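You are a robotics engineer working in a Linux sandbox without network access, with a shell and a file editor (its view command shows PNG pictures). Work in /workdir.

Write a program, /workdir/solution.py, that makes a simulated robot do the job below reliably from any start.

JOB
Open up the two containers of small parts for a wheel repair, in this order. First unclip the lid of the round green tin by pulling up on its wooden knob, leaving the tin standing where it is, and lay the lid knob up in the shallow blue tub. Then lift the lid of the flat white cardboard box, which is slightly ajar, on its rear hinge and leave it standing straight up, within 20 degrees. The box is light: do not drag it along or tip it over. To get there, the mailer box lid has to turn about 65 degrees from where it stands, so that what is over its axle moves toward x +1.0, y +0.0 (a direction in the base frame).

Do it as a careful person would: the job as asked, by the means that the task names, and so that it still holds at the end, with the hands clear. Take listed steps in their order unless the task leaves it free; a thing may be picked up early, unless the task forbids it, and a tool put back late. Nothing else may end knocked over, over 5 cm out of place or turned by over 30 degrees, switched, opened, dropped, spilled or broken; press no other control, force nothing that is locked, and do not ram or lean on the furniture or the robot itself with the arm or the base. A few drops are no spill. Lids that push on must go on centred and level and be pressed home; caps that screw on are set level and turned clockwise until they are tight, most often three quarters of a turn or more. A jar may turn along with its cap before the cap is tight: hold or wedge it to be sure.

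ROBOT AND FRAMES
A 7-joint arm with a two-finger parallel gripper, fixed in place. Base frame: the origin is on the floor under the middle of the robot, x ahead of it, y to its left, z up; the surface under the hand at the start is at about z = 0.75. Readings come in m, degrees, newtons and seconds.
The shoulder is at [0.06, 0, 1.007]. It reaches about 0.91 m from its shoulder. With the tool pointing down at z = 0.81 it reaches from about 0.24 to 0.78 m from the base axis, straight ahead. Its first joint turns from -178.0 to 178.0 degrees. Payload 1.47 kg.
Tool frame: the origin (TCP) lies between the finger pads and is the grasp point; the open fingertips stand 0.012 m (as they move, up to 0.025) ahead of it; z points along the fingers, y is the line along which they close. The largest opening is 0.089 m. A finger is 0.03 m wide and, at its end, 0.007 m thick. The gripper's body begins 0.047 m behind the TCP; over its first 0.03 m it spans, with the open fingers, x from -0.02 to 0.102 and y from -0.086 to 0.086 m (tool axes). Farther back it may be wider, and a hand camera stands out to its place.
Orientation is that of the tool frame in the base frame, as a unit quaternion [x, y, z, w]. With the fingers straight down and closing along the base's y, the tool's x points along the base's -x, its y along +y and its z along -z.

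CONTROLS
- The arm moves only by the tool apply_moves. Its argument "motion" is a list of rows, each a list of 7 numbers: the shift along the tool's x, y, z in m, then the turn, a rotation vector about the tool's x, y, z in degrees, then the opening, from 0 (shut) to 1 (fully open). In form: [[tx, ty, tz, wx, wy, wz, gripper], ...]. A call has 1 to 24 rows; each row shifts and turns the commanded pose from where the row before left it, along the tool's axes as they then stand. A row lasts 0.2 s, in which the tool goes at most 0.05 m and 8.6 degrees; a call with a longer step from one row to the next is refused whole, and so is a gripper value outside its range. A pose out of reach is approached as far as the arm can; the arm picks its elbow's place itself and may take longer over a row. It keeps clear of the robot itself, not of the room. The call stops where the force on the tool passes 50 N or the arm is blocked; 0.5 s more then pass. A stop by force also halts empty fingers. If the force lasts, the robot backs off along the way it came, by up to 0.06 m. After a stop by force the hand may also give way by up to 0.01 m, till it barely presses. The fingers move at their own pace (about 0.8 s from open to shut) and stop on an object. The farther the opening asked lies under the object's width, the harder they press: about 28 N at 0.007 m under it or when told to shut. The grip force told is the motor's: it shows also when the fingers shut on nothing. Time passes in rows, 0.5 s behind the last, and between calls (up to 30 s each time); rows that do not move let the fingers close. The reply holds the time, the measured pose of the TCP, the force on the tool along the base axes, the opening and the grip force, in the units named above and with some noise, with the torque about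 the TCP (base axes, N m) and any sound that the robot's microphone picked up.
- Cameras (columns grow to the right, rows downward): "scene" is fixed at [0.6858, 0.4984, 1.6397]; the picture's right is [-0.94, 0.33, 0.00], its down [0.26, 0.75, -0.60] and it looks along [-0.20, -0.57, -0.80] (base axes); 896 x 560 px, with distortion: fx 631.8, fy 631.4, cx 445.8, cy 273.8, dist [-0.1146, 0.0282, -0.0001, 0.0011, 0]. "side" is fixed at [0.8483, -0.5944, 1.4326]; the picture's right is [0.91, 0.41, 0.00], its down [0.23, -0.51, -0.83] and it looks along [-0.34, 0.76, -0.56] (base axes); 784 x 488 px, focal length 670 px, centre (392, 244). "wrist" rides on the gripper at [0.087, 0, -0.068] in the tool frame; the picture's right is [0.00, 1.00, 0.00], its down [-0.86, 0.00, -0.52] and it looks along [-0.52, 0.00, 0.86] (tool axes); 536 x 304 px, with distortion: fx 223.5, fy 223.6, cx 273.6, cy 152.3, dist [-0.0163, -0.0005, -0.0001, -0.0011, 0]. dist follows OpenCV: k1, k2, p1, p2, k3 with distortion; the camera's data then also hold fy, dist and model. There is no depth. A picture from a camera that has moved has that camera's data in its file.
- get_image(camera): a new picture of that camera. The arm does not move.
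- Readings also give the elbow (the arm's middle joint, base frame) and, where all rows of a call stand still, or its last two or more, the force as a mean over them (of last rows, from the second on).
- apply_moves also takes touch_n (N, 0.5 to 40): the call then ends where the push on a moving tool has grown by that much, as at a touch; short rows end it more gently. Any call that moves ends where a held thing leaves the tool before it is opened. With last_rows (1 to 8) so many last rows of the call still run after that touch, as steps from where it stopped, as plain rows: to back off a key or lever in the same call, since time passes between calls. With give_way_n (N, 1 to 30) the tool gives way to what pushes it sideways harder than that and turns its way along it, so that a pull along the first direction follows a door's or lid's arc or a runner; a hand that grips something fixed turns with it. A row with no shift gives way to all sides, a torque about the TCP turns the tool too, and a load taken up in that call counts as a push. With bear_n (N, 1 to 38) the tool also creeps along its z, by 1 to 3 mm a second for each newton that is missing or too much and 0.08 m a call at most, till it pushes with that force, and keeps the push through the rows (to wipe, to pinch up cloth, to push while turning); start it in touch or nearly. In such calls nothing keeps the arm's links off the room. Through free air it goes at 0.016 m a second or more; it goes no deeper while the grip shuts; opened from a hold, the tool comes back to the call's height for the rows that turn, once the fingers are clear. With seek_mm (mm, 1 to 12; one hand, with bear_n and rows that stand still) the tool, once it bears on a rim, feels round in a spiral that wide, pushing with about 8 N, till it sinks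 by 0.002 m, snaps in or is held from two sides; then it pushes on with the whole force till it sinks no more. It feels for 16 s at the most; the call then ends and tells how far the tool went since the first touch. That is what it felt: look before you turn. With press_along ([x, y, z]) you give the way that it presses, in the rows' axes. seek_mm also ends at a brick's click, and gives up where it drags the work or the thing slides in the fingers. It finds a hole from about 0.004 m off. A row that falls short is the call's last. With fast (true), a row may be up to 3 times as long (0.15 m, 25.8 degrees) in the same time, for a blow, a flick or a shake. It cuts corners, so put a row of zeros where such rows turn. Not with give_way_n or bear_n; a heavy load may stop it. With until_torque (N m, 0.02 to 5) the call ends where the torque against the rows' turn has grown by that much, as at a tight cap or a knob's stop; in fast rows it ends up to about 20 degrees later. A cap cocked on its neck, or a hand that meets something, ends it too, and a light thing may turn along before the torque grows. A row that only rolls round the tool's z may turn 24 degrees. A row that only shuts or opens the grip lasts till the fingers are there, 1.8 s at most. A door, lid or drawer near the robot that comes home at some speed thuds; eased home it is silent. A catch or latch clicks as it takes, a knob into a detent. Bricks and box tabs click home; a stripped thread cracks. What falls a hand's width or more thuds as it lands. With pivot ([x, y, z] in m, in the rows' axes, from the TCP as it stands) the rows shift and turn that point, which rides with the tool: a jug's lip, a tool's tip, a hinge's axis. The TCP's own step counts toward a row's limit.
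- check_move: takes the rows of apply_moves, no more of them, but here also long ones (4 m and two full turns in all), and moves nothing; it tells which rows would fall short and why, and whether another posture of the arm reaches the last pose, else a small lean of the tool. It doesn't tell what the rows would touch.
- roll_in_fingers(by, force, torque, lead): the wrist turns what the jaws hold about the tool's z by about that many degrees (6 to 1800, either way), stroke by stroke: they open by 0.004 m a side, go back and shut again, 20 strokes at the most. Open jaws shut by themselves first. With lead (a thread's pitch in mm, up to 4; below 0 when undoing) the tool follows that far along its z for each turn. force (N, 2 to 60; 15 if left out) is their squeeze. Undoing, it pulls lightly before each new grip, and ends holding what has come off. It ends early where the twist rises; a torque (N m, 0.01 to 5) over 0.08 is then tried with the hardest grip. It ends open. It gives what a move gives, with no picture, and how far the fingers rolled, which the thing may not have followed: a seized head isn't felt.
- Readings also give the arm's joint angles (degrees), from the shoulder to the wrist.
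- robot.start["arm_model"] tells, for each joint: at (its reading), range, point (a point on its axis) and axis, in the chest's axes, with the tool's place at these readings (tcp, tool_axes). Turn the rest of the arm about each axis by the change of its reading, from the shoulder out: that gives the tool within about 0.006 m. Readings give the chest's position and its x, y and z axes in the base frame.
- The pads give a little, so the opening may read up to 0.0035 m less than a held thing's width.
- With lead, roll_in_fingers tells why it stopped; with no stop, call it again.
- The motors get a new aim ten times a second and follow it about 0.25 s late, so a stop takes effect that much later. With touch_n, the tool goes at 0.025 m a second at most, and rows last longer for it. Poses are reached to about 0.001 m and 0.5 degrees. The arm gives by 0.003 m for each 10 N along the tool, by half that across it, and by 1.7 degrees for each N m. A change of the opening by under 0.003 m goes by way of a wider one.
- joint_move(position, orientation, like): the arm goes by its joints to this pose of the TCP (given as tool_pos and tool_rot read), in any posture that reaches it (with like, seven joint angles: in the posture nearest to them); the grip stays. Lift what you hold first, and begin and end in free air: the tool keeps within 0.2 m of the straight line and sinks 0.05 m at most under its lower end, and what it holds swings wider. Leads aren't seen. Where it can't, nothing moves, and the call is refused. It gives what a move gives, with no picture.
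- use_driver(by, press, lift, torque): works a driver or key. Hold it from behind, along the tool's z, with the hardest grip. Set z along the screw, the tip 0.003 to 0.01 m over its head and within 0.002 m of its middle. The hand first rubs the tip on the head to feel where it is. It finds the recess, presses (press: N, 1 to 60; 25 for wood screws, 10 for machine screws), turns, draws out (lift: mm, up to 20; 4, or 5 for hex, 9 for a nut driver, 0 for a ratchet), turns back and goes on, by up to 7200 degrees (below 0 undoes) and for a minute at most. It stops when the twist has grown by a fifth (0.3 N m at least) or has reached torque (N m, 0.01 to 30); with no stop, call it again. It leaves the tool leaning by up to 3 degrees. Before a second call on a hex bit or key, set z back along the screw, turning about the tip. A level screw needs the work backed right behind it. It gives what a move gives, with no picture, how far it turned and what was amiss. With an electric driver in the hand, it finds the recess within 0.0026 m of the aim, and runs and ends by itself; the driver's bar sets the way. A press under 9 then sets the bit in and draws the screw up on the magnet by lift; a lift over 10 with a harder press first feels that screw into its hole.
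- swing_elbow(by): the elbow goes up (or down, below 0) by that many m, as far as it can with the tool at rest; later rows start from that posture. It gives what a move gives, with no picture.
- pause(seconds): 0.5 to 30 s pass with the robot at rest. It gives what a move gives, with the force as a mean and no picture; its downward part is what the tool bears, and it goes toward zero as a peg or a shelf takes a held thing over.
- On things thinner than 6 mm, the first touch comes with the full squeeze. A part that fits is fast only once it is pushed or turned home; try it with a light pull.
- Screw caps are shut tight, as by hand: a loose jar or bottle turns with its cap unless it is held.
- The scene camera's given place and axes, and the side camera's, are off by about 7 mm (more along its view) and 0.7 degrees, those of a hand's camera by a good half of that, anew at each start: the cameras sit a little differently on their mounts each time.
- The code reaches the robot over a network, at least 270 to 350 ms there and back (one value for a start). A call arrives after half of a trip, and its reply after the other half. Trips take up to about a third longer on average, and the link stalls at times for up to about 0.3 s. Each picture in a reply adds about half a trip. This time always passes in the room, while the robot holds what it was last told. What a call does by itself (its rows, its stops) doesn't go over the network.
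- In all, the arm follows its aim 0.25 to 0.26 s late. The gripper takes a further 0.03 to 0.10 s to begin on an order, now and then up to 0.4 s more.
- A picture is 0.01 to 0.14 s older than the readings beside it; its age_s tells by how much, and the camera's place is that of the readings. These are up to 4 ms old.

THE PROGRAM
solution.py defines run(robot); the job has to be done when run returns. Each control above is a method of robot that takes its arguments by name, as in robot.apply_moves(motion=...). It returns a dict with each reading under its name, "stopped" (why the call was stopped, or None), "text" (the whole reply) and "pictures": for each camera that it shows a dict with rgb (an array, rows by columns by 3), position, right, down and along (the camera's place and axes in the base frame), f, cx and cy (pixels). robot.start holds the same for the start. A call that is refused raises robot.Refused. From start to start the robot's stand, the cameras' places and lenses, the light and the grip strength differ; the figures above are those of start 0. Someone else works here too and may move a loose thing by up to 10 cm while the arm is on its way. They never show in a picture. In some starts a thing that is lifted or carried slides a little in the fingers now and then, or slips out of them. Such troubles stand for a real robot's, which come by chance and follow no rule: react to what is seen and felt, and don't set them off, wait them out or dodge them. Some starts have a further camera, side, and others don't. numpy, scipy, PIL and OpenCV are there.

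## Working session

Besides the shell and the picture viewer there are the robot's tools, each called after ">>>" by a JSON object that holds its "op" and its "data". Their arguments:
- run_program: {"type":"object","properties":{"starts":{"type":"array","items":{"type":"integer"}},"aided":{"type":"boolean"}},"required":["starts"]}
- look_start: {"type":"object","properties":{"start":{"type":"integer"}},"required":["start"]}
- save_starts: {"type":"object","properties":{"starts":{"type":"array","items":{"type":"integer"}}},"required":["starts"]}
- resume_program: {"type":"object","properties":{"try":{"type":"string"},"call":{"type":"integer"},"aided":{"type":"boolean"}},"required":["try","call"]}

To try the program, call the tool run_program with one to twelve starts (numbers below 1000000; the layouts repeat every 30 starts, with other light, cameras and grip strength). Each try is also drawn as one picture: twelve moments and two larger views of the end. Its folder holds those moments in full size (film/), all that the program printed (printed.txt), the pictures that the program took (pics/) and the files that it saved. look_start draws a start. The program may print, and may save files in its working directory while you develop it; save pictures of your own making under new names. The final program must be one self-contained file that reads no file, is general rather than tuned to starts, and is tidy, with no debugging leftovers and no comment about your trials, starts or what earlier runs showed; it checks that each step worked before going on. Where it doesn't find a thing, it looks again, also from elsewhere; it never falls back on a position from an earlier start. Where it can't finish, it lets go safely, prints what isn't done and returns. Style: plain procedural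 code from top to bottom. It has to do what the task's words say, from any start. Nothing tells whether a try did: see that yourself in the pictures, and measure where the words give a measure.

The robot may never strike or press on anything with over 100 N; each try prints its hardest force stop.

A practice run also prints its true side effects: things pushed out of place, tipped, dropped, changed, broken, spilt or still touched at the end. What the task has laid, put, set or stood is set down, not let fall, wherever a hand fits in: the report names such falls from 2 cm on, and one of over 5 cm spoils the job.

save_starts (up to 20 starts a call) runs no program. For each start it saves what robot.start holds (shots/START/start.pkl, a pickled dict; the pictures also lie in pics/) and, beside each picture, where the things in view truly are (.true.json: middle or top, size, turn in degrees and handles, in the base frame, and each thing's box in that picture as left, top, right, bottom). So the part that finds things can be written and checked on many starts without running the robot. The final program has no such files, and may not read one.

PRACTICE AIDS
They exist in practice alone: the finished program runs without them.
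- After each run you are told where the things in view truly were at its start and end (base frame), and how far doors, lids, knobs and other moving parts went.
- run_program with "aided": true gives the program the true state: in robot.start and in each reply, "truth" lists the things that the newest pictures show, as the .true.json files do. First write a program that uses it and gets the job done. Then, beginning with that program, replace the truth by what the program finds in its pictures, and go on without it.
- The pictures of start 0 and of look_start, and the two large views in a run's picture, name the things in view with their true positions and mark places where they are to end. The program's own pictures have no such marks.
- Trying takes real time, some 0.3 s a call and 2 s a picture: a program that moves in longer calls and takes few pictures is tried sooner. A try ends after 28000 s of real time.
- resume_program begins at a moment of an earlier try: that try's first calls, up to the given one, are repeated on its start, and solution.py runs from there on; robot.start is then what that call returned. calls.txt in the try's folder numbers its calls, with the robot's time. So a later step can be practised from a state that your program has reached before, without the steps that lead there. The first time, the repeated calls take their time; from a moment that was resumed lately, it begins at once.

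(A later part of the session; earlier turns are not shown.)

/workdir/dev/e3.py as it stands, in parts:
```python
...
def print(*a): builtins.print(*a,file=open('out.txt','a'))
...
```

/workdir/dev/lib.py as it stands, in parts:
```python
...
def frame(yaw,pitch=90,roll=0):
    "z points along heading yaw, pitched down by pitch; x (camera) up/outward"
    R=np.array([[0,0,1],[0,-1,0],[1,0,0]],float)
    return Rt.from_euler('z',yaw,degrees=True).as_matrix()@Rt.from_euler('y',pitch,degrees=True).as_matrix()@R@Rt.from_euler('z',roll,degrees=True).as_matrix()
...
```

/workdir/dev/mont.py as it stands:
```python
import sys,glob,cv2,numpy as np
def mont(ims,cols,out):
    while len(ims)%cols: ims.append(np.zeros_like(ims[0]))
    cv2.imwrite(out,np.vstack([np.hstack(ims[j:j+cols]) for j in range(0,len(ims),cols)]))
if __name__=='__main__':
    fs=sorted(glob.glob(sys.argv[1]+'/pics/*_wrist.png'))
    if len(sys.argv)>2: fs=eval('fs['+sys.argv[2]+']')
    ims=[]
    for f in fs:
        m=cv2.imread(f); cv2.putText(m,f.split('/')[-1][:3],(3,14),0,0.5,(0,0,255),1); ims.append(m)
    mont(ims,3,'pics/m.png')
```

View /workdir/pics/m.png

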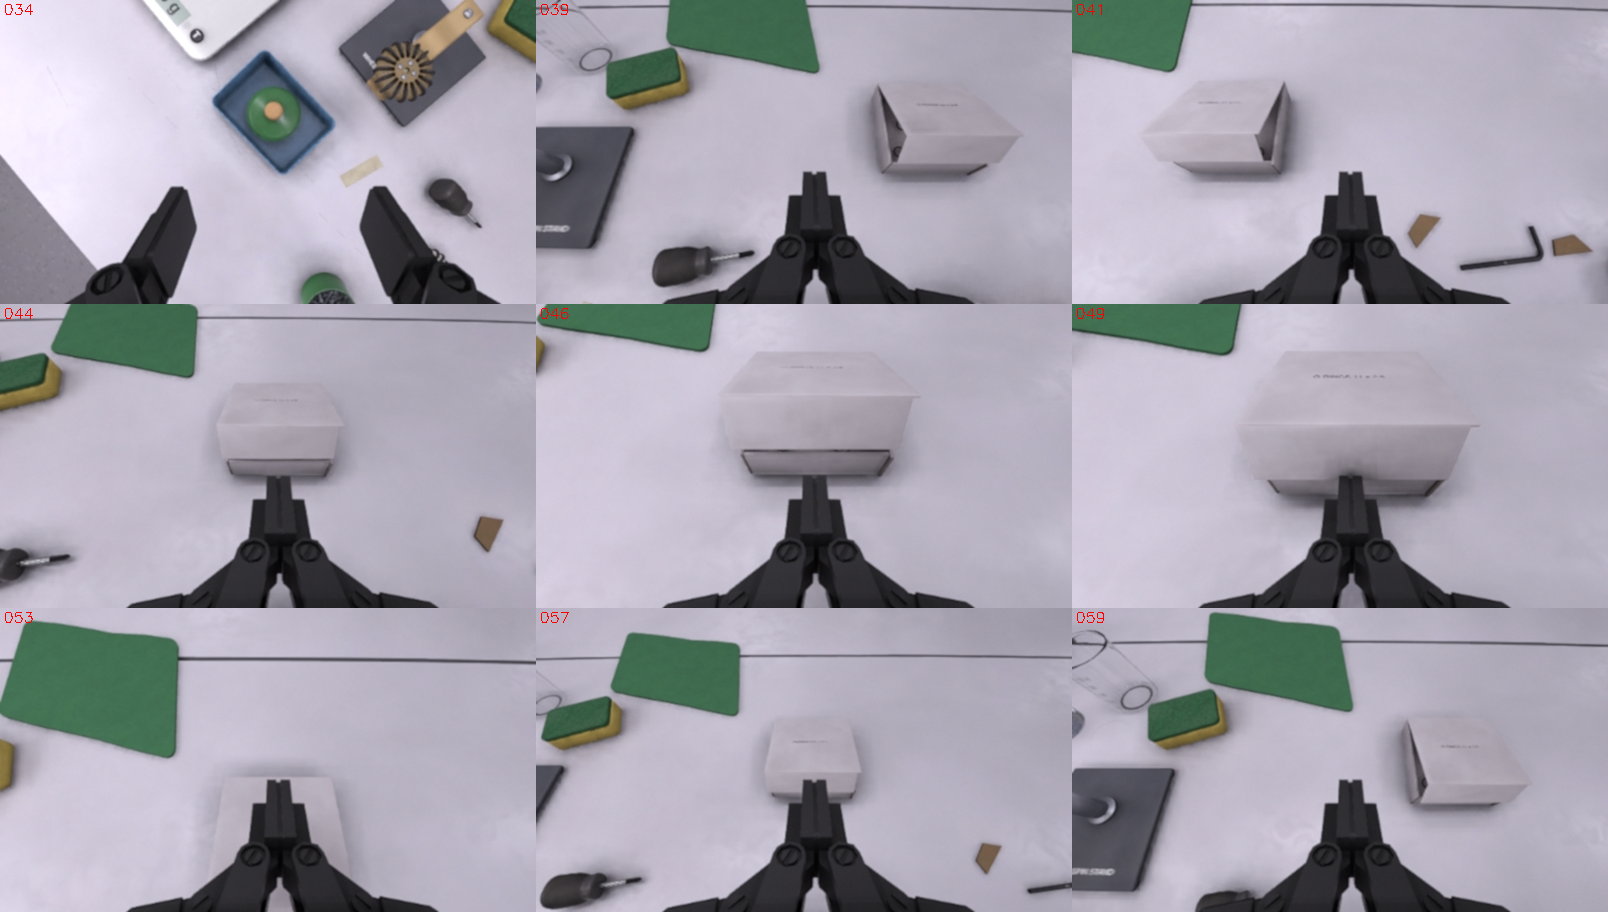

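```bash
cd /workdir; cat > dev/data.py <<'E'
import pickle,glob,numpy as np,cv2,re
from scipy.spatial.transform import Rotation as Rt
np.set_printoptions(precision=4,suppress=True,linewidth=200)
def load(d):
    L=pickle.load(open(d+'/log.pkl','rb')); out=[]
    for tag,r in L:
        if 'wrist' not in r['pictures']: continue
        ps=r.get('pose',r); v=dict(r['pictures']['wrist']); v['tag']=tag
        v['tcp']=np.array(ps['tool_pos']); v['R']=Rt.from_quat(ps['tool_rot']).as_matrix(); v['width']=ps['gripper_width']; v['truth']=r.get('truth',[])
        out.append(v)
    return out
def tr(v,name):
    for t in v['truth']:
        if t['name']==name and not(name=='lid' and t['size'][0]<0.05): return t
def proj(v,P):
    P=np.atleast_2d(P)-v['position']; x=P@v['right']/(P@v['along']); y=P@v['down']/(P@v['along'])
    k=v.get('dist',np.zeros(5)); r=x*x+y*y; g=1+k[0]*r+k[1]*r*r
    return np.c_[v['cx']+v['f']*(x*g+2*k[2]*x*y+k[3]*(r+2*x*x)),v['cy']+v.get('fy',v['f'])*(y*g+k[2]*(r+2*y*y)+2*k[3]*x*y)]
RUNS=sorted(glob.glob('runs/006*')+glob.glob('runs/007*'))
E
python3 - <<'E'
import sys; sys.path.insert(0,'dev')
from data import *
from mont import mont
ims=[]
for d in RUNS[:3]:
    V=load(d); 
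    for v,w,zt in ((V[4],0.0445,0.012),(V[-6],0,0.025)):
        m=(255*(v['rgb']/255.)**0.5).astype(np.uint8)[...,::-1]
        x0=110 if w else 200
        m=cv2.resize(m[165:285,x0:x0+130],None,fx=4,fy=4,interpolation=cv2.INTER_CUBIC)
        P=np.array([[x,-w-y,z] for x in(-.015,.015) for y in(0,.007) for z in(zt,zt-.025)])
        for u in proj(v,v['tcp']+P@v['R'].T): cv2.circle(m,(int((u[0]-x0+.5)*4),int((u[1]-165+.5)*4)),2,(0,0,255),-1)
        ims.append(m)
mont(ims[0::2]+ims[1::2],3,'pics/m.png')
E
```

```text
(no output)
```

View /workdir/pics/m.png

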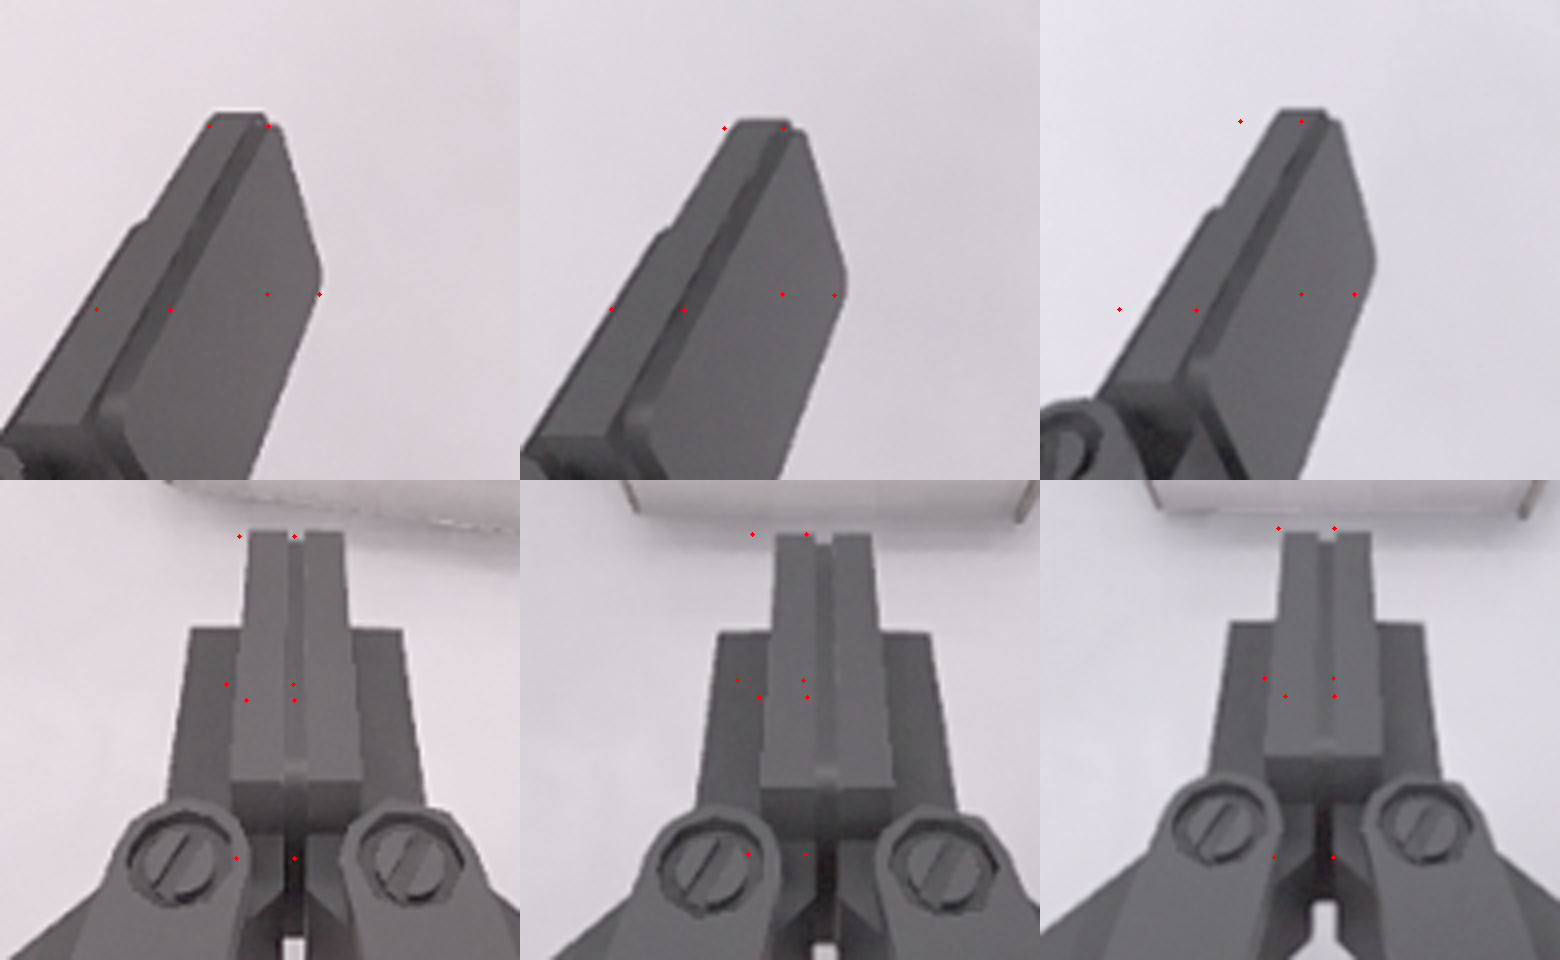

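```bash
cd /workdir; cat > dev/p1_head.py <<'E'
"""Take the lid off the green tin and lay it in the blue tub, then stand the white box's lid upright.

Everything is found with the wrist camera. Lengths are in metres, angles in degrees, places in the base frame.
"""
import cv2
import numpy as np
from scipy.optimize import least_squares
from scipy.spatial.transform import Rotation

# The bench and the robot.
TABLE = 0.75
SHOULDER = np.array([0.06, 0.0, 1.007])
UP = np.array([0.0, 0.0, 1.0])
FULL_OPENING = 0.089
FINGER_HALF_WIDTH = 0.015
FINGER_THICKNESS = 0.0062
TIP_OPEN, TIP_SHUT = 0.012, 0.025

# The tin's lid and its knob, as (radius, height above the knob's middle) rings.
KNOB_RINGS = [(0.0085, 0.005), (0.011, 0.002), (0.011, -0.002), (0.0085, -0.005)]
LID_RINGS = [(0.031, -0.019), (0.0345, -0.0215), (0.0355, -0.025), (0.0355, -0.039)]
KNOB_HEIGHT = 0.039
TIN_KNOB_HEIGHT = 0.065

# The tub: length, width and height, the radius of its corners and the height of its floor.
TUB_SIZE = (0.13, 0.095, 0.035)
TUB_CORNER = 0.01
TUB_FLOOR = 0.004

# The box. Its own frame lies on the bench under the middle of the hinge, with x toward the rear.
BOX_DEPTH, BOX_WIDTH, BOX_HEIGHT = 0.1145, 0.112, 0.035
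HINGE_HEIGHT = 0.036
BOX_LID_LENGTH, FLAP_LENGTH = 0.115, 0.032
AJAR, UPRIGHT = 25.0, 90.0


class Unfinished(Exception):
    """A step that cannot be completed."""


# ---------------------------------------------------------------- geometry

def turn(axis, degrees):
    return Rotation.from_euler(axis, degrees, degrees=True).as_matrix()


def tool_axes(heading, pitch):
    """The fingers point along the heading, pitched down; they close level and the camera is on top."""
    level = np.array([[0.0, 0.0, 1.0], [0.0, -1.0, 0.0], [1.0, 0.0, 0.0]])
    return turn("z", heading) @ turn("y", pitch) @ level


def bearing(point):
    return np.degrees(np.arctan2(point[1] - SHOULDER[1], point[0] - SHOULDER[0]))


def level_distance(a, b):
    return np.hypot(a[0] - b[0], a[1] - b[1])


def tip_reach(opening):
    """How far the fingertips stand ahead of the TCP at this opening."""
    return TIP_SHUT - (TIP_SHUT - TIP_OPEN) * (opening / FULL_OPENING) ** 2


def block(xs, ys, zs):
    return np.array([[x, y, z] for x in xs for y in ys for z in zs])


def rings(profile):
    angles = np.linspace(0, 2 * np.pi, 48, endpoint=False)
    return np.vstack([np.c_[r * np.cos(angles), r * np.sin(angles), np.full(48, z)] for r, z in profile])

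E
cat > dev/p2_pics.py <<'E'

# ---------------------------------------------------------------- pictures

def make_view(picture, position, axes, opening, mount):
    """An undistorted, white-balanced wrist picture with its camera, corrected by the mount's error."""
    matrix = np.array([[picture["f"], 0, picture["cx"]], [0, picture.get("fy", picture["f"]), picture["cy"]], [0, 0, 1]])
    height, width = picture["rgb"].shape[:2]
    maps = cv2.initUndistortRectifyMap(matrix, np.array(picture.get("dist", np.zeros(5))), None, matrix,
                                       (width, height), cv2.CV_32FC1)
    rgb = cv2.remap(picture["rgb"].astype(np.float32), *maps, cv2.INTER_LINEAR, borderMode=cv2.BORDER_REPLICATE)
    grey = rgb.mean(axis=2)
    low, high = np.percentile(grey, [70, 92])
    rgb /= np.median(rgb[(grey >= low) & (grey <= high)], axis=0)
    view = {"rgb": rgb, "grey": rgb.mean(axis=2), "matrix": matrix, "tcp": position, "tool": axes, "opening": opening,
            "eye": np.array(picture["position"], float),
            "axes": np.column_stack([picture["right"], picture["down"], picture["along"]])}
    view = remounted(view, mount)
    view["clear"] = ~hand_mask(view)
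    return view


def remounted(view, mount):
    """The view with its camera shifted along the tool's axes and rolled about its line of sight."""
    return {**view, "eye": view["eye"] + view["tool"] @ mount[:3], "axes": view["axes"] @ turn("z", mount[3])}


def project(view, points):
    seen = (np.asarray(points) - view["eye"]) @ view["axes"] @ view["matrix"].T
    return seen[..., :2] / np.maximum(seen[..., 2:], 1e-3)


def on_level(view, pixel, z):
    """The point at height z that this pixel shows."""
    ray = view["axes"] @ np.linalg.solve(view["matrix"], [pixel[0], pixel[1], 1.0])
    return view["eye"] + ray * (z - view["eye"][2]) / min(ray[2], -1e-3)


def sample(image, pixels):
    """The image at these pixels, interpolated; zero outside it."""
    grid = np.asarray(pixels, np.float32)
    values = cv2.remap(np.asarray(image, np.float32), grid.reshape(-1, grid.shape[-2], 2), None, cv2.INTER_LINEAR)
    return values.reshape(grid.shape[:-1] + image.shape[2:])


def hull(view, points):
    return cv2.convexHull(np.clip(project(view, points), -5000, 5000).astype(np.float32))[:, 0].astype(float)


def silhouette(view, points):
    mask = np.zeros(view["grey"].shape, np.uint8)
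    return cv2.fillConvexPoly(mask, np.round(hull(view, points)).astype(np.int32), 1) > 0


def grown(mask, pixels):
    return cv2.dilate(mask.astype(np.uint8), np.ones((2 * pixels + 1, 2 * pixels + 1), np.uint8)) > 0


def hand_mask(view):
    """The pixels that the fingers and their links may cover, and the picture's border."""
    mask = np.ones(view["grey"].shape, bool)
    mask[2:-2, 2:-2] = False
    inner, tip = view["opening"] / 2, tip_reach(view["opening"])
    for side in (-1, 1):
        finger = block((-0.017, 0.017), (side * (inner - 0.001), side * (inner + 0.009)), (tip + 0.002, tip - 0.05))
        shank = block((-0.017, 0.017), (side * inner, side * (inner + 0.015)), (tip - 0.014, tip - 0.05))
        link = np.vstack([block((-0.02, 0.02), (side * inner, side * (inner + 0.02)), (tip - 0.034,)),
                          block((-0.02, 0.02), (side * inner, side * (inner + 0.05)), (tip - 0.065,))])
        for part in (finger, shank, link):
            mask |= silhouette(view, view["tcp"] + part @ view["tool"].T)
    return mask


def colour_mask(view, hues, saturation):
    hue, chroma, value = cv2.split(cv2.cvtColor(cv2.GaussianBlur(view["rgb"], (0, 0), 0.7), cv2.COLOR_RGB2HSV))
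    return (hue > hues[0]) & (hue < hues[1]) & (chroma > saturation) & (value > 0.1)


def green(view):
    return colour_mask(view, (80, 165), 0.2)


def blue(view):
    return colour_mask(view, (185, 218), 0.2)


def wooden(view):
    return colour_mask(view, (12, 60), 0.25)


def border_pixels(mask, usable):
    """Points along the outer border of a mask, where the picture is usable."""
    fine = cv2.resize(cv2.GaussianBlur(mask.astype(np.float32), (0, 0), 0.8), None, fx=4, fy=4) > 0.5
    contours = cv2.findContours(fine.astype(np.uint8), cv2.RETR_EXTERNAL, cv2.CHAIN_APPROX_NONE)[0]
    if not contours:
        return np.zeros((0, 2))
    pixels = (np.vstack([contour[::6, 0] for contour in contours]) + 0.5) / 4 - 0.5
    return pixels[sample(usable, pixels) > 0.99]


def outside_by(view, points, pixels):
    """How far each pixel lies outside the outline of a convex body (below zero: inside)."""
    corners = hull(view, points)
    sides = np.roll(corners, -1, axis=0) - corners
    normals = np.c_[sides[:, 1], -sides[:, 0]] / np.maximum(np.linalg.norm(sides, axis=1), 1e-9)[:, None]
    return (pixels @ normals.T - np.sum(corners * normals, axis=1)).max(axis=1)


def robust_fit(residuals, start, units):
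    """Least squares that disregards outliers. The units are small steps of each parameter."""
    start, units = np.array(start, float), np.array(units, float)
    steps = np.zeros(len(start))
    for tolerance in (4.0, 1.0):
        steps = least_squares(lambda s: residuals(start + (s - 100) * units), steps + 100, loss="cauchy",
                              f_scale=tolerance, diff_step=1e-3, max_nfev=30).x - 100
    return start + steps * units


def mount_error(views):
    """How the camera sits on its mount, from where the open fingers show in uncorrected views."""
    view = views[0]
    brightest = np.max([v["grey"] for v in views], axis=0)
    inner, tip = view["opening"] / 2, tip_reach(view["opening"])
    fingers = []
    for side in (-1, 1):
        corners = view["tcp"] + block((-FINGER_HALF_WIDTH, FINGER_HALF_WIDTH),
                                      (side * inner, side * (inner + FINGER_THICKNESS)), (tip, tip - 0.06)) @ view["tool"].T
        near = grown(silhouette(view, corners), 25)
        dark = near & (brightest < 0.55)
        pixels = border_pixels(dark, ~grown(~near, 3))
        if len(pixels) < 30:
            return np.zeros(4)
        depth = pixels[:, 1] - pixels[:, 1].min()
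        inward = side * (pixels[:, 0] - pixels[depth < 3, 0].mean()) < 0
        fingers.append((corners, pixels[depth < np.where(inward, 75, 20)]))

    def residuals(mount):
        moved = remounted(view, mount)
        return np.concatenate([outside_by(moved, corners, pixels) for corners, pixels in fingers] + [mount / [0.01, 0.01, 0.01, 0.3]])

    return robust_fit(residuals, np.zeros(4), [0.001, 0.001, 0.001, 0.3])

E
cat > dev/p3_find.py <<'E'

# ---------------------------------------------------------------- the tin's lid

def knobs_in(view):
    """Wooden knobs that stand on a round green lid, best first, as (score, place)."""
    is_green, is_wood = green(view), wooden(view)
    count, _, stats, middles = cv2.connectedComponentsWithStats(is_wood.astype(np.uint8))
    found = []
    for index in range(1, count):
        for height in (TIN_KNOB_HEIGHT, KNOB_HEIGHT):
            place = on_level(view, middles[index], TABLE + height)
            knob = silhouette(view, place + rings(KNOB_RINGS))
            if not 0.4 * knob.sum() < stats[index, cv2.CC_STAT_AREA] < 1.8 * knob.sum():
                continue
            lid = silhouette(view, place + rings(LID_RINGS)) & ~grown(knob, 1)
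            if (lid & view["clear"]).sum() < 0.6 * lid.sum() + 20:
                continue
            around = silhouette(view, place + rings([(0.06, -0.02)])) & ~lid & view["clear"]
            score = is_green[lid & view["clear"]].mean() - 0.5 * is_green[around].mean()
            if score > 0.45:
                found.append((score, place))
    return sorted(found, key=lambda item: -item[0])


def lid_points(profile, pose):
    """A pose is the knob's middle followed by the lid's tilts about x and y."""
    return pose[:3] + rings(profile) @ (turn("y", pose[4]) @ turn("x", pose[3])).T


def fit_lid(views, place):
    """The lid's pose from the outlines of lid and knob, and the share of the outlines that agrees with it."""
    outlines = []
    for view in views:
        knob_zone = silhouette(view, place + rings([(0.022, 0.0)]))
        lid_zone = silhouette(view, place + rings([(0.055, -0.02)]))
        knob = wooden(view) & knob_zone
        outlines.append((view, KNOB_RINGS, border_pixels(knob, view["clear"])))
        outlines.append((view, LID_RINGS, border_pixels(green(view) & lid_zone, view["clear"] & ~grown(knob, 3))))

    def misses(pose):
        return np.concatenate([outside_by(view, lid_points(profile, pose), pixels) for view, profile, pixels in outlines])

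    pose = robust_fit(lambda p: np.append(misses(p), p[3:] / 3), [*place, 0, 0], [0.001, 0.001, 0.001, 1, 1])
    return pose, np.sum(np.abs(misses(pose)) < 2) / max(len(misses(pose)), 50)


# ---------------------------------------------------------------- the tub

def tub_points(tub):
    """A tub is (x, y, heading of its long side)."""
    corners = block((-1, 1), (-1, 1), (0,)) * [TUB_SIZE[0] / 2 - TUB_CORNER, TUB_SIZE[1] / 2 - TUB_CORNER, 0]
    rounding = rings([(TUB_CORNER - 0.002, 0.0), (TUB_CORNER, TUB_SIZE[2])])[::3]
    return (corners[:, None] + rounding).reshape(-1, 3) @ turn("z", tub[2]).T + [tub[0], tub[1], TABLE]


def find_tub(view, near=None):
    """The blue tub, which the hand and the lid may partly hide, or None."""
    is_blue = blue(view)
    usable = view["clear"] & ~grown(green(view) | wooden(view), 2)
    step = 0.003
    xs, ys = np.meshgrid(view["eye"][0] + np.arange(-0.5, 0.5, step), view["eye"][1] + np.arange(-0.5, 0.5, step))
    pixels = project(view, np.dstack([xs, ys, np.full(xs.shape, TABLE + 0.8 * TUB_SIZE[2])]))
    plan_blue, plan_other = sample(is_blue & usable, pixels), sample(~is_blue & usable, pixels)
    allowed = np.ones(xs.shape, bool) if near is None else np.hypot(xs - near[0], ys - near[1]) < 0.2
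    u, v = np.meshgrid(np.arange(-35, 36) * step, np.arange(-35, 36) * step)
    best_score, tub = 0.2, None
    for heading in range(0, 180, 6):
        c, s = np.cos(np.radians(heading)), np.sin(np.radians(heading))
        beyond = np.maximum(np.abs(c * u + s * v) - TUB_SIZE[0] / 2, np.abs(c * v - s * u) - TUB_SIZE[1] / 2)
        inside, rim = (beyond < 0).astype(np.float32), ((beyond > 0.003) & (beyond < 0.02)).astype(np.float32)
        scores = (cv2.filter2D(plan_blue, -1, inside - 2 * rim) - 2 * cv2.filter2D(plan_other, -1, inside)) / inside.sum()
        at = np.unravel_index(np.argmax(scores * allowed), scores.shape)
        if scores[at] > best_score and allowed[at]:
            best_score, tub = scores[at], np.array([xs[at], ys[at], heading])
    if tub is None:
        return None
    zone = grown(silhouette(view, tub_points(tub)), 12)
    outline = border_pixels(is_blue & zone, ~grown(~usable, 2))
    if len(outline) < 40:
        return None
    guess = tub
    tub = robust_fit(lambda t: np.append(outside_by(view, tub_points(t), outline), (t - guess) / [0.01, 0.01, 10]),
                     guess, [0.001, 0.001, 1])
    return tub if np.mean(np.abs(outside_by(view, tub_points(tub), outline)) < 2.5) > 0.6 else None

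E
cat > dev/t1.py <<'E'
import sys,time; sys.path.insert(0,'dev')
from data import *
exec(''.join(open(f'dev/{n}.py').read() for n in ('p1_head','p2_pics','p3_find')))
def mv(v,m): 
    w=make_view(v,v['tcp'],v['R'],v['width'],m); w['tag']=v['tag']; w['truth']=v['truth']; return w
def views(d):
    V=load(d); m=mount_error([mv(v,np.zeros(4)) for v in V if v['tag']=='survey'])
    return V,m,[mv(v,m) for v in V]
if __name__=='__main__':
  for d in RUNS:
    V,m,W=views(d); print(d,'mount',m*[1e3,1e3,1e3,1])
    T={w['tag']:w for w in W}
    k=np.array(tr(T['tin2'],'lid')['handles'][0])
    print('  knobs',[[(round(s,2),(p-k).round(3).tolist()) for s,p in knobs_in(w)[:1]] for w in W[1:4]])
    for tags in (['tin2'],['tin1','tin2']):
        p,q=fit_lid([T[t] for t in tags],knobs_in(T['tin2'])[0][1]); print('  lid',((p[:3]-k)*1e3).round(1),p[3:].round(1),round(q,2),end='')
    k=np.array(tr(T['placed'],'lid')['handles'][0])
    p,q=fit_lid([T['placed0'],T['placed']],knobs_in(T['placed0'])[0][1]); print('  placed',((p[:3]-k)*1e3).round(1),p[3:].round(1),round(q,2))
    t=tr(T['carry'],'sponge tub'); t=np.array(t['centre'][:2]+[t['yaw']+180])
    o=[]
    for w in W[1:4]+[T[t] for t in ('tub','carry','set','placed')]:
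        u=find_tub(w); o.append(None if u is None else ((u-t)*[1e3,1e3,1]).round(1).tolist())
    print('  tub',o)
E
time python3 dev/t1.py
```

```text
runs/006_start2 mount [-1.992   0.7543 -1.3061 -0.1162]
  knobs [[], [], [(np.float64(0.89), [-0.003, 0.004, -0.026])]]
  lid [ 0.1 -2.2 -7.3] [0.  0.1] 1.0  lid [ 1.1 -1.4 -4.5] [ 0.2 -0. ] 0.99  placed [ 1.1 -1.2 -1.5] [0.1 0.3] 1.0
  tub [None, None, [1.8, -1.3, 0.1], [1.4, -0.9, 0.0], [1.5, -1.6, -0.0], [1.3, -1.7, -0.0], [1.6, -1.0, 0.0]]
runs/007_start17 mount [-2.9204 -0.9945  0.2892 -0.0121]
  knobs [[], [(np.float64(0.94), [-0.007, 0.017, -0.026])], [(np.float64(0.96), [-0.001, -0.0, -0.026])]]
  lid [-1.2 -2.  -7. ] [-0.   0.2] 1.0  lid [-0.6 -1.6 -5.7] [-0.1  0.4] 1.0  placed [ 0.2 -1.2 -2.5] [-0.3  0.4] 1.0
  tub [None, [-0.8, -2.8, 0.1], [-1.4, -3.4, -0.0], [0.1, -2.1, 0.2], [-0.1, -2.4, 0.1], [-0.2, -2.5, 0.1], [-0.3, -2.3, 0.3]]
runs/007_start20 mount [  6.0835   0.3011 -10.4208  -0.2127]
  knobs [[], [], [(np.float64(0.94), [-0.002, -0.001, -0.026])]]
  lid [-2.8 -0.9 -9.2] [0.1 0.4] 1.0  lid [-1.4  0.  -5.8] [0.1 0.4] 0.96  placed [-0.9 -0.1 -2.5] [-0.2  0.6] 1.0
  tub [None, [-0.7, -0.7, 0.8], [-1.7, -0.5, -0.1], [-1.2, -0.2, 0.1], [-1.6, -0.8, 0.1], [-1.4, -1.1, 0.1], [-1.4, -0.6, 0.1]]
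runs/007_start3 mount [ 0.2066 -5.2769  0.9917  0.3326]
  knobs [[], [], [(np.float64(0.89), [-0.005, 0.0, -0.026])]]
  lid [-3.1 -1.3 -9.6] [-0.   0.2] 1.0  lid [-2.2 -0.3 -7. ] [-0.2  0.2] 0.98  placed [-1.8 -0.2 -3.5] [-0.3  0.2] 1.0
  tub [None, [-0.9, -3.9, -0.5], [-1.9, -4.9, 0.9], [-1.9, -1.5, -0.1], [-2.1, -0.3, 0.2], [-2.5, -0.6, 0.1], [-1.8, -1.4, -0.4]]
runs/007_start31 mount [-3.9291 -1.3877  0.2478 -0.25  ]
  knobs [[], [], [(np.float64(0.97), [-0.001, 0.0, -0.026])]]
  lid [-1.9 -1.8 -7.3] [-0.   0.2] 1.0  lid [-1.  -1.1 -4.9] [-0.   0.2] 1.0  placed [-0.8 -0.1 -1.9] [0.1 0.1] 1.0
  tub [None, [0.3, -2.4, 0.4], [-0.3, -1.2, -0.0], [-0.5, -1.1, 0.0], [-1.1, -1.5, -0.0], [-1.0, -2.0, 0.0], [-0.5, -0.9, 0.1]]
runs/007_start4 mount [-7.5112 -1.0077  0.9016  0.239 ]
  knobs [[], [], [(np.float64(0.95), [-0.0, 0.001, -0.026])]]
  lid [-0.8 -0.2 -8.3] [0.4 0.3] 1.0  lid [ 0.1  0.6 -5.5] [0.4 0.1] 0.99  placed [ 0.5  1.1 -2.3] [0.5 0.3] 1.0
  tub [None, [2.7, 5.5, 0.5], [1.2, 2.5, -0.7], [0.3, 1.0, -0.1], [0.0, 0.1, -0.3], [-0.2, -0.7, -0.2], [0.3, 1.0, -0.0]]
runs/007_start42 mount [ 2.7711  0.204  -1.1646 -0.1524]
  knobs [[], [], [(np.float64(0.94), [-0.005, -0.001, -0.026])]]
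  lid [-3.  -1.5 -8.8] [0.2 0.9] 1.0  lid [-2.1 -0.7 -6.4] [0.1 0.7] 0.98  placed [-2.4 -1.  -3.4] [-0.1  0.8] 1.0
  tub [None, [0.5, 5.5, -0.2], [-3.4, -0.7, -0.2], [-2.4, -1.2, -0.3], [-1.7, -1.6, -0.2], [-1.6, -1.9, -0.4], [-2.7, -1.3, -0.3]]
runs/007_start5 mount [-1.4519  3.725   8.0342 -0.2276]
  knobs [[], [(np.float64(0.92), [-0.006, 0.021, -0.026])], [(np.float64(0.92), [-0.0, 0.003, -0.026])]]
  lid [ -1.    0.2 -10. ] [0.2 0.3] 1.0  lid [ 0.2  1.  -7.3] [0.3 0.2] 0.94  placed [ 0.7  1.4 -3.2] [0.1 0.6] 1.0
  tub [None, None, [0.2, -0.0, -0.4], [0.7, 0.7, 0.0], [0.6, 0.5, -0.0], [0.8, 0.1, 0.1], [0.6, 0.6, 0.2]]
runs/007_start53 mount [-3.7599 -3.5972 -4.9743  0.1155]
  knobs [[], [], [(np.float64(0.9), [-0.007, 0.001, -0.026])]]
  lid [-3.6 -1.7 -8.9] [0.1 0.5] 1.0  lid [-2.9 -0.9 -6.9] [-0.1  0.7] 0.98  placed [-2.4 -1.1 -3.1] [-0.4  0.6] 1.0
  tub [None, [-2.1, 2.3, -0.7], [-4.1, -2.4, 0.8], [-3.2, -1.4, 0.1], [-2.7, -1.5, -0.1], [-2.5, -1.6, -0.0], [-3.2, -2.0, 0.0]]
real	0m34.980s
user	0m34.755s
sys	0m0.525s
```

```bash
cd /workdir; cat > dev/t2.py <<'E'
exec(open('dev/t1.py').read().split("if __name__")[0])
from mont import mont
D=[];ims=[]
for d in RUNS:
    V,m,W=views(d); T={w['tag']:w for w in W}
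    for tag in ('tin1','tin2','placed0','placed'):
        view=T[tag]; place=np.array(tr(T[tag],'lid')['handles'][0])
        knob=wooden(view)&silhouette(view, place + rings([(0.022, 0.0)]))
        a=border_pixels(knob,view['clear']); b=border_pixels(green(view)&silhouette(view, place + rings([(0.055, -0.02)])),view['clear']&~grown(knob,3))
        D.append((view,place,a,b,d,tag))
        if d in RUNS[2:4]:
            c=project(view,place).astype(int); im=(np.clip(view['rgb'],0,1)*255).astype(np.uint8)[...,::-1].copy(); im[~view['clear']]//=2
            im=cv2.resize(im[c[1]-65:c[1]+55,c[0]-60:c[0]+60],None,fx=3,fy=3)
            f=lambda p:((p-(c-[60,65])+.5)*3).astype(np.int32)
            for p in np.r_[a,b]: cv2.circle(im,tuple(map(int,f(p))),1,(0,255,255),-1)
            for pr in(KNOB_RINGS,LID_RINGS): cv2.polylines(im,[f(hull(view,place+rings(pr)))],True,(0,0,255),1)
            ims.append(im)
mont(ims,4,'pics/m.png')
for view,place,a,b,d,tag in D[:16]:
    def r(p,pts,z): return outside_by(view,place+[p[0],p[1],0]+rings([(p[2],z)]),pts)
    print(d,tag,(robust_fit(lambda p:r(p,a,0),[0,0,.011],[.001]*3)*1e3).round(1),(robust_fit(lambda p:r(p,b,-.025),[0,0,.035],[.001]*3)*1e3).round(1))
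E
python3 dev/t2.py
```

```text
runs/006_start2 tin1 [ 1.8 -0.9 10.6] [ 1.9 -0.7 34.3]
runs/006_start2 tin2 [ 1.6 -0.6 10.7] [ 1.5 -0.7 34.5]
runs/006_start2 placed0 [ 1.2 -0.9 10.7] [ 0.9 -1.1 35.2]
runs/006_start2 placed [ 1.1 -1.1 10.5] [ 1.3 -0.8 35.3]
runs/007_start17 tin1 [-0.4 -1.6 10.6] [-0.4 -1.6 34.1]
runs/007_start17 tin2 [ 0.3 -0.7 10.8] [ 0.2 -0.8 34.5]
runs/007_start17 placed0 [ 0.6 -0.8 10.7] [ 0.3 -1.1 35.2]
runs/007_start17 placed [-0.  -1.3 10.5] [ 0.1 -1.2 35.2]
runs/007_start20 tin1 [-1.1  0.6 10.5] [-1.1  0.8 34. ]
runs/007_start20 tin2 [-0.5  0.5 10.7] [-0.7  0.5 34.3]
runs/007_start20 placed0 [-0.6  0.1 10.6] [-1.   0.  35.1]
runs/007_start20 placed [-1.2 -0.  10.5] [-1.1 -0.  35.2]
runs/007_start3 tin1 [-1.9  0.4 10.5] [-1.9  0.2 33.8]
runs/007_start3 tin2 [-1.1  0.9 10.8] [-1.2  0.8 34.1]
runs/007_start3 placed0 [-1.2  0.5 10.7] [-1.5  0.2 35. ]
runs/007_start3 placed [-2.  -0.5 10.5] [-1.8 -0.3 35.1]
```

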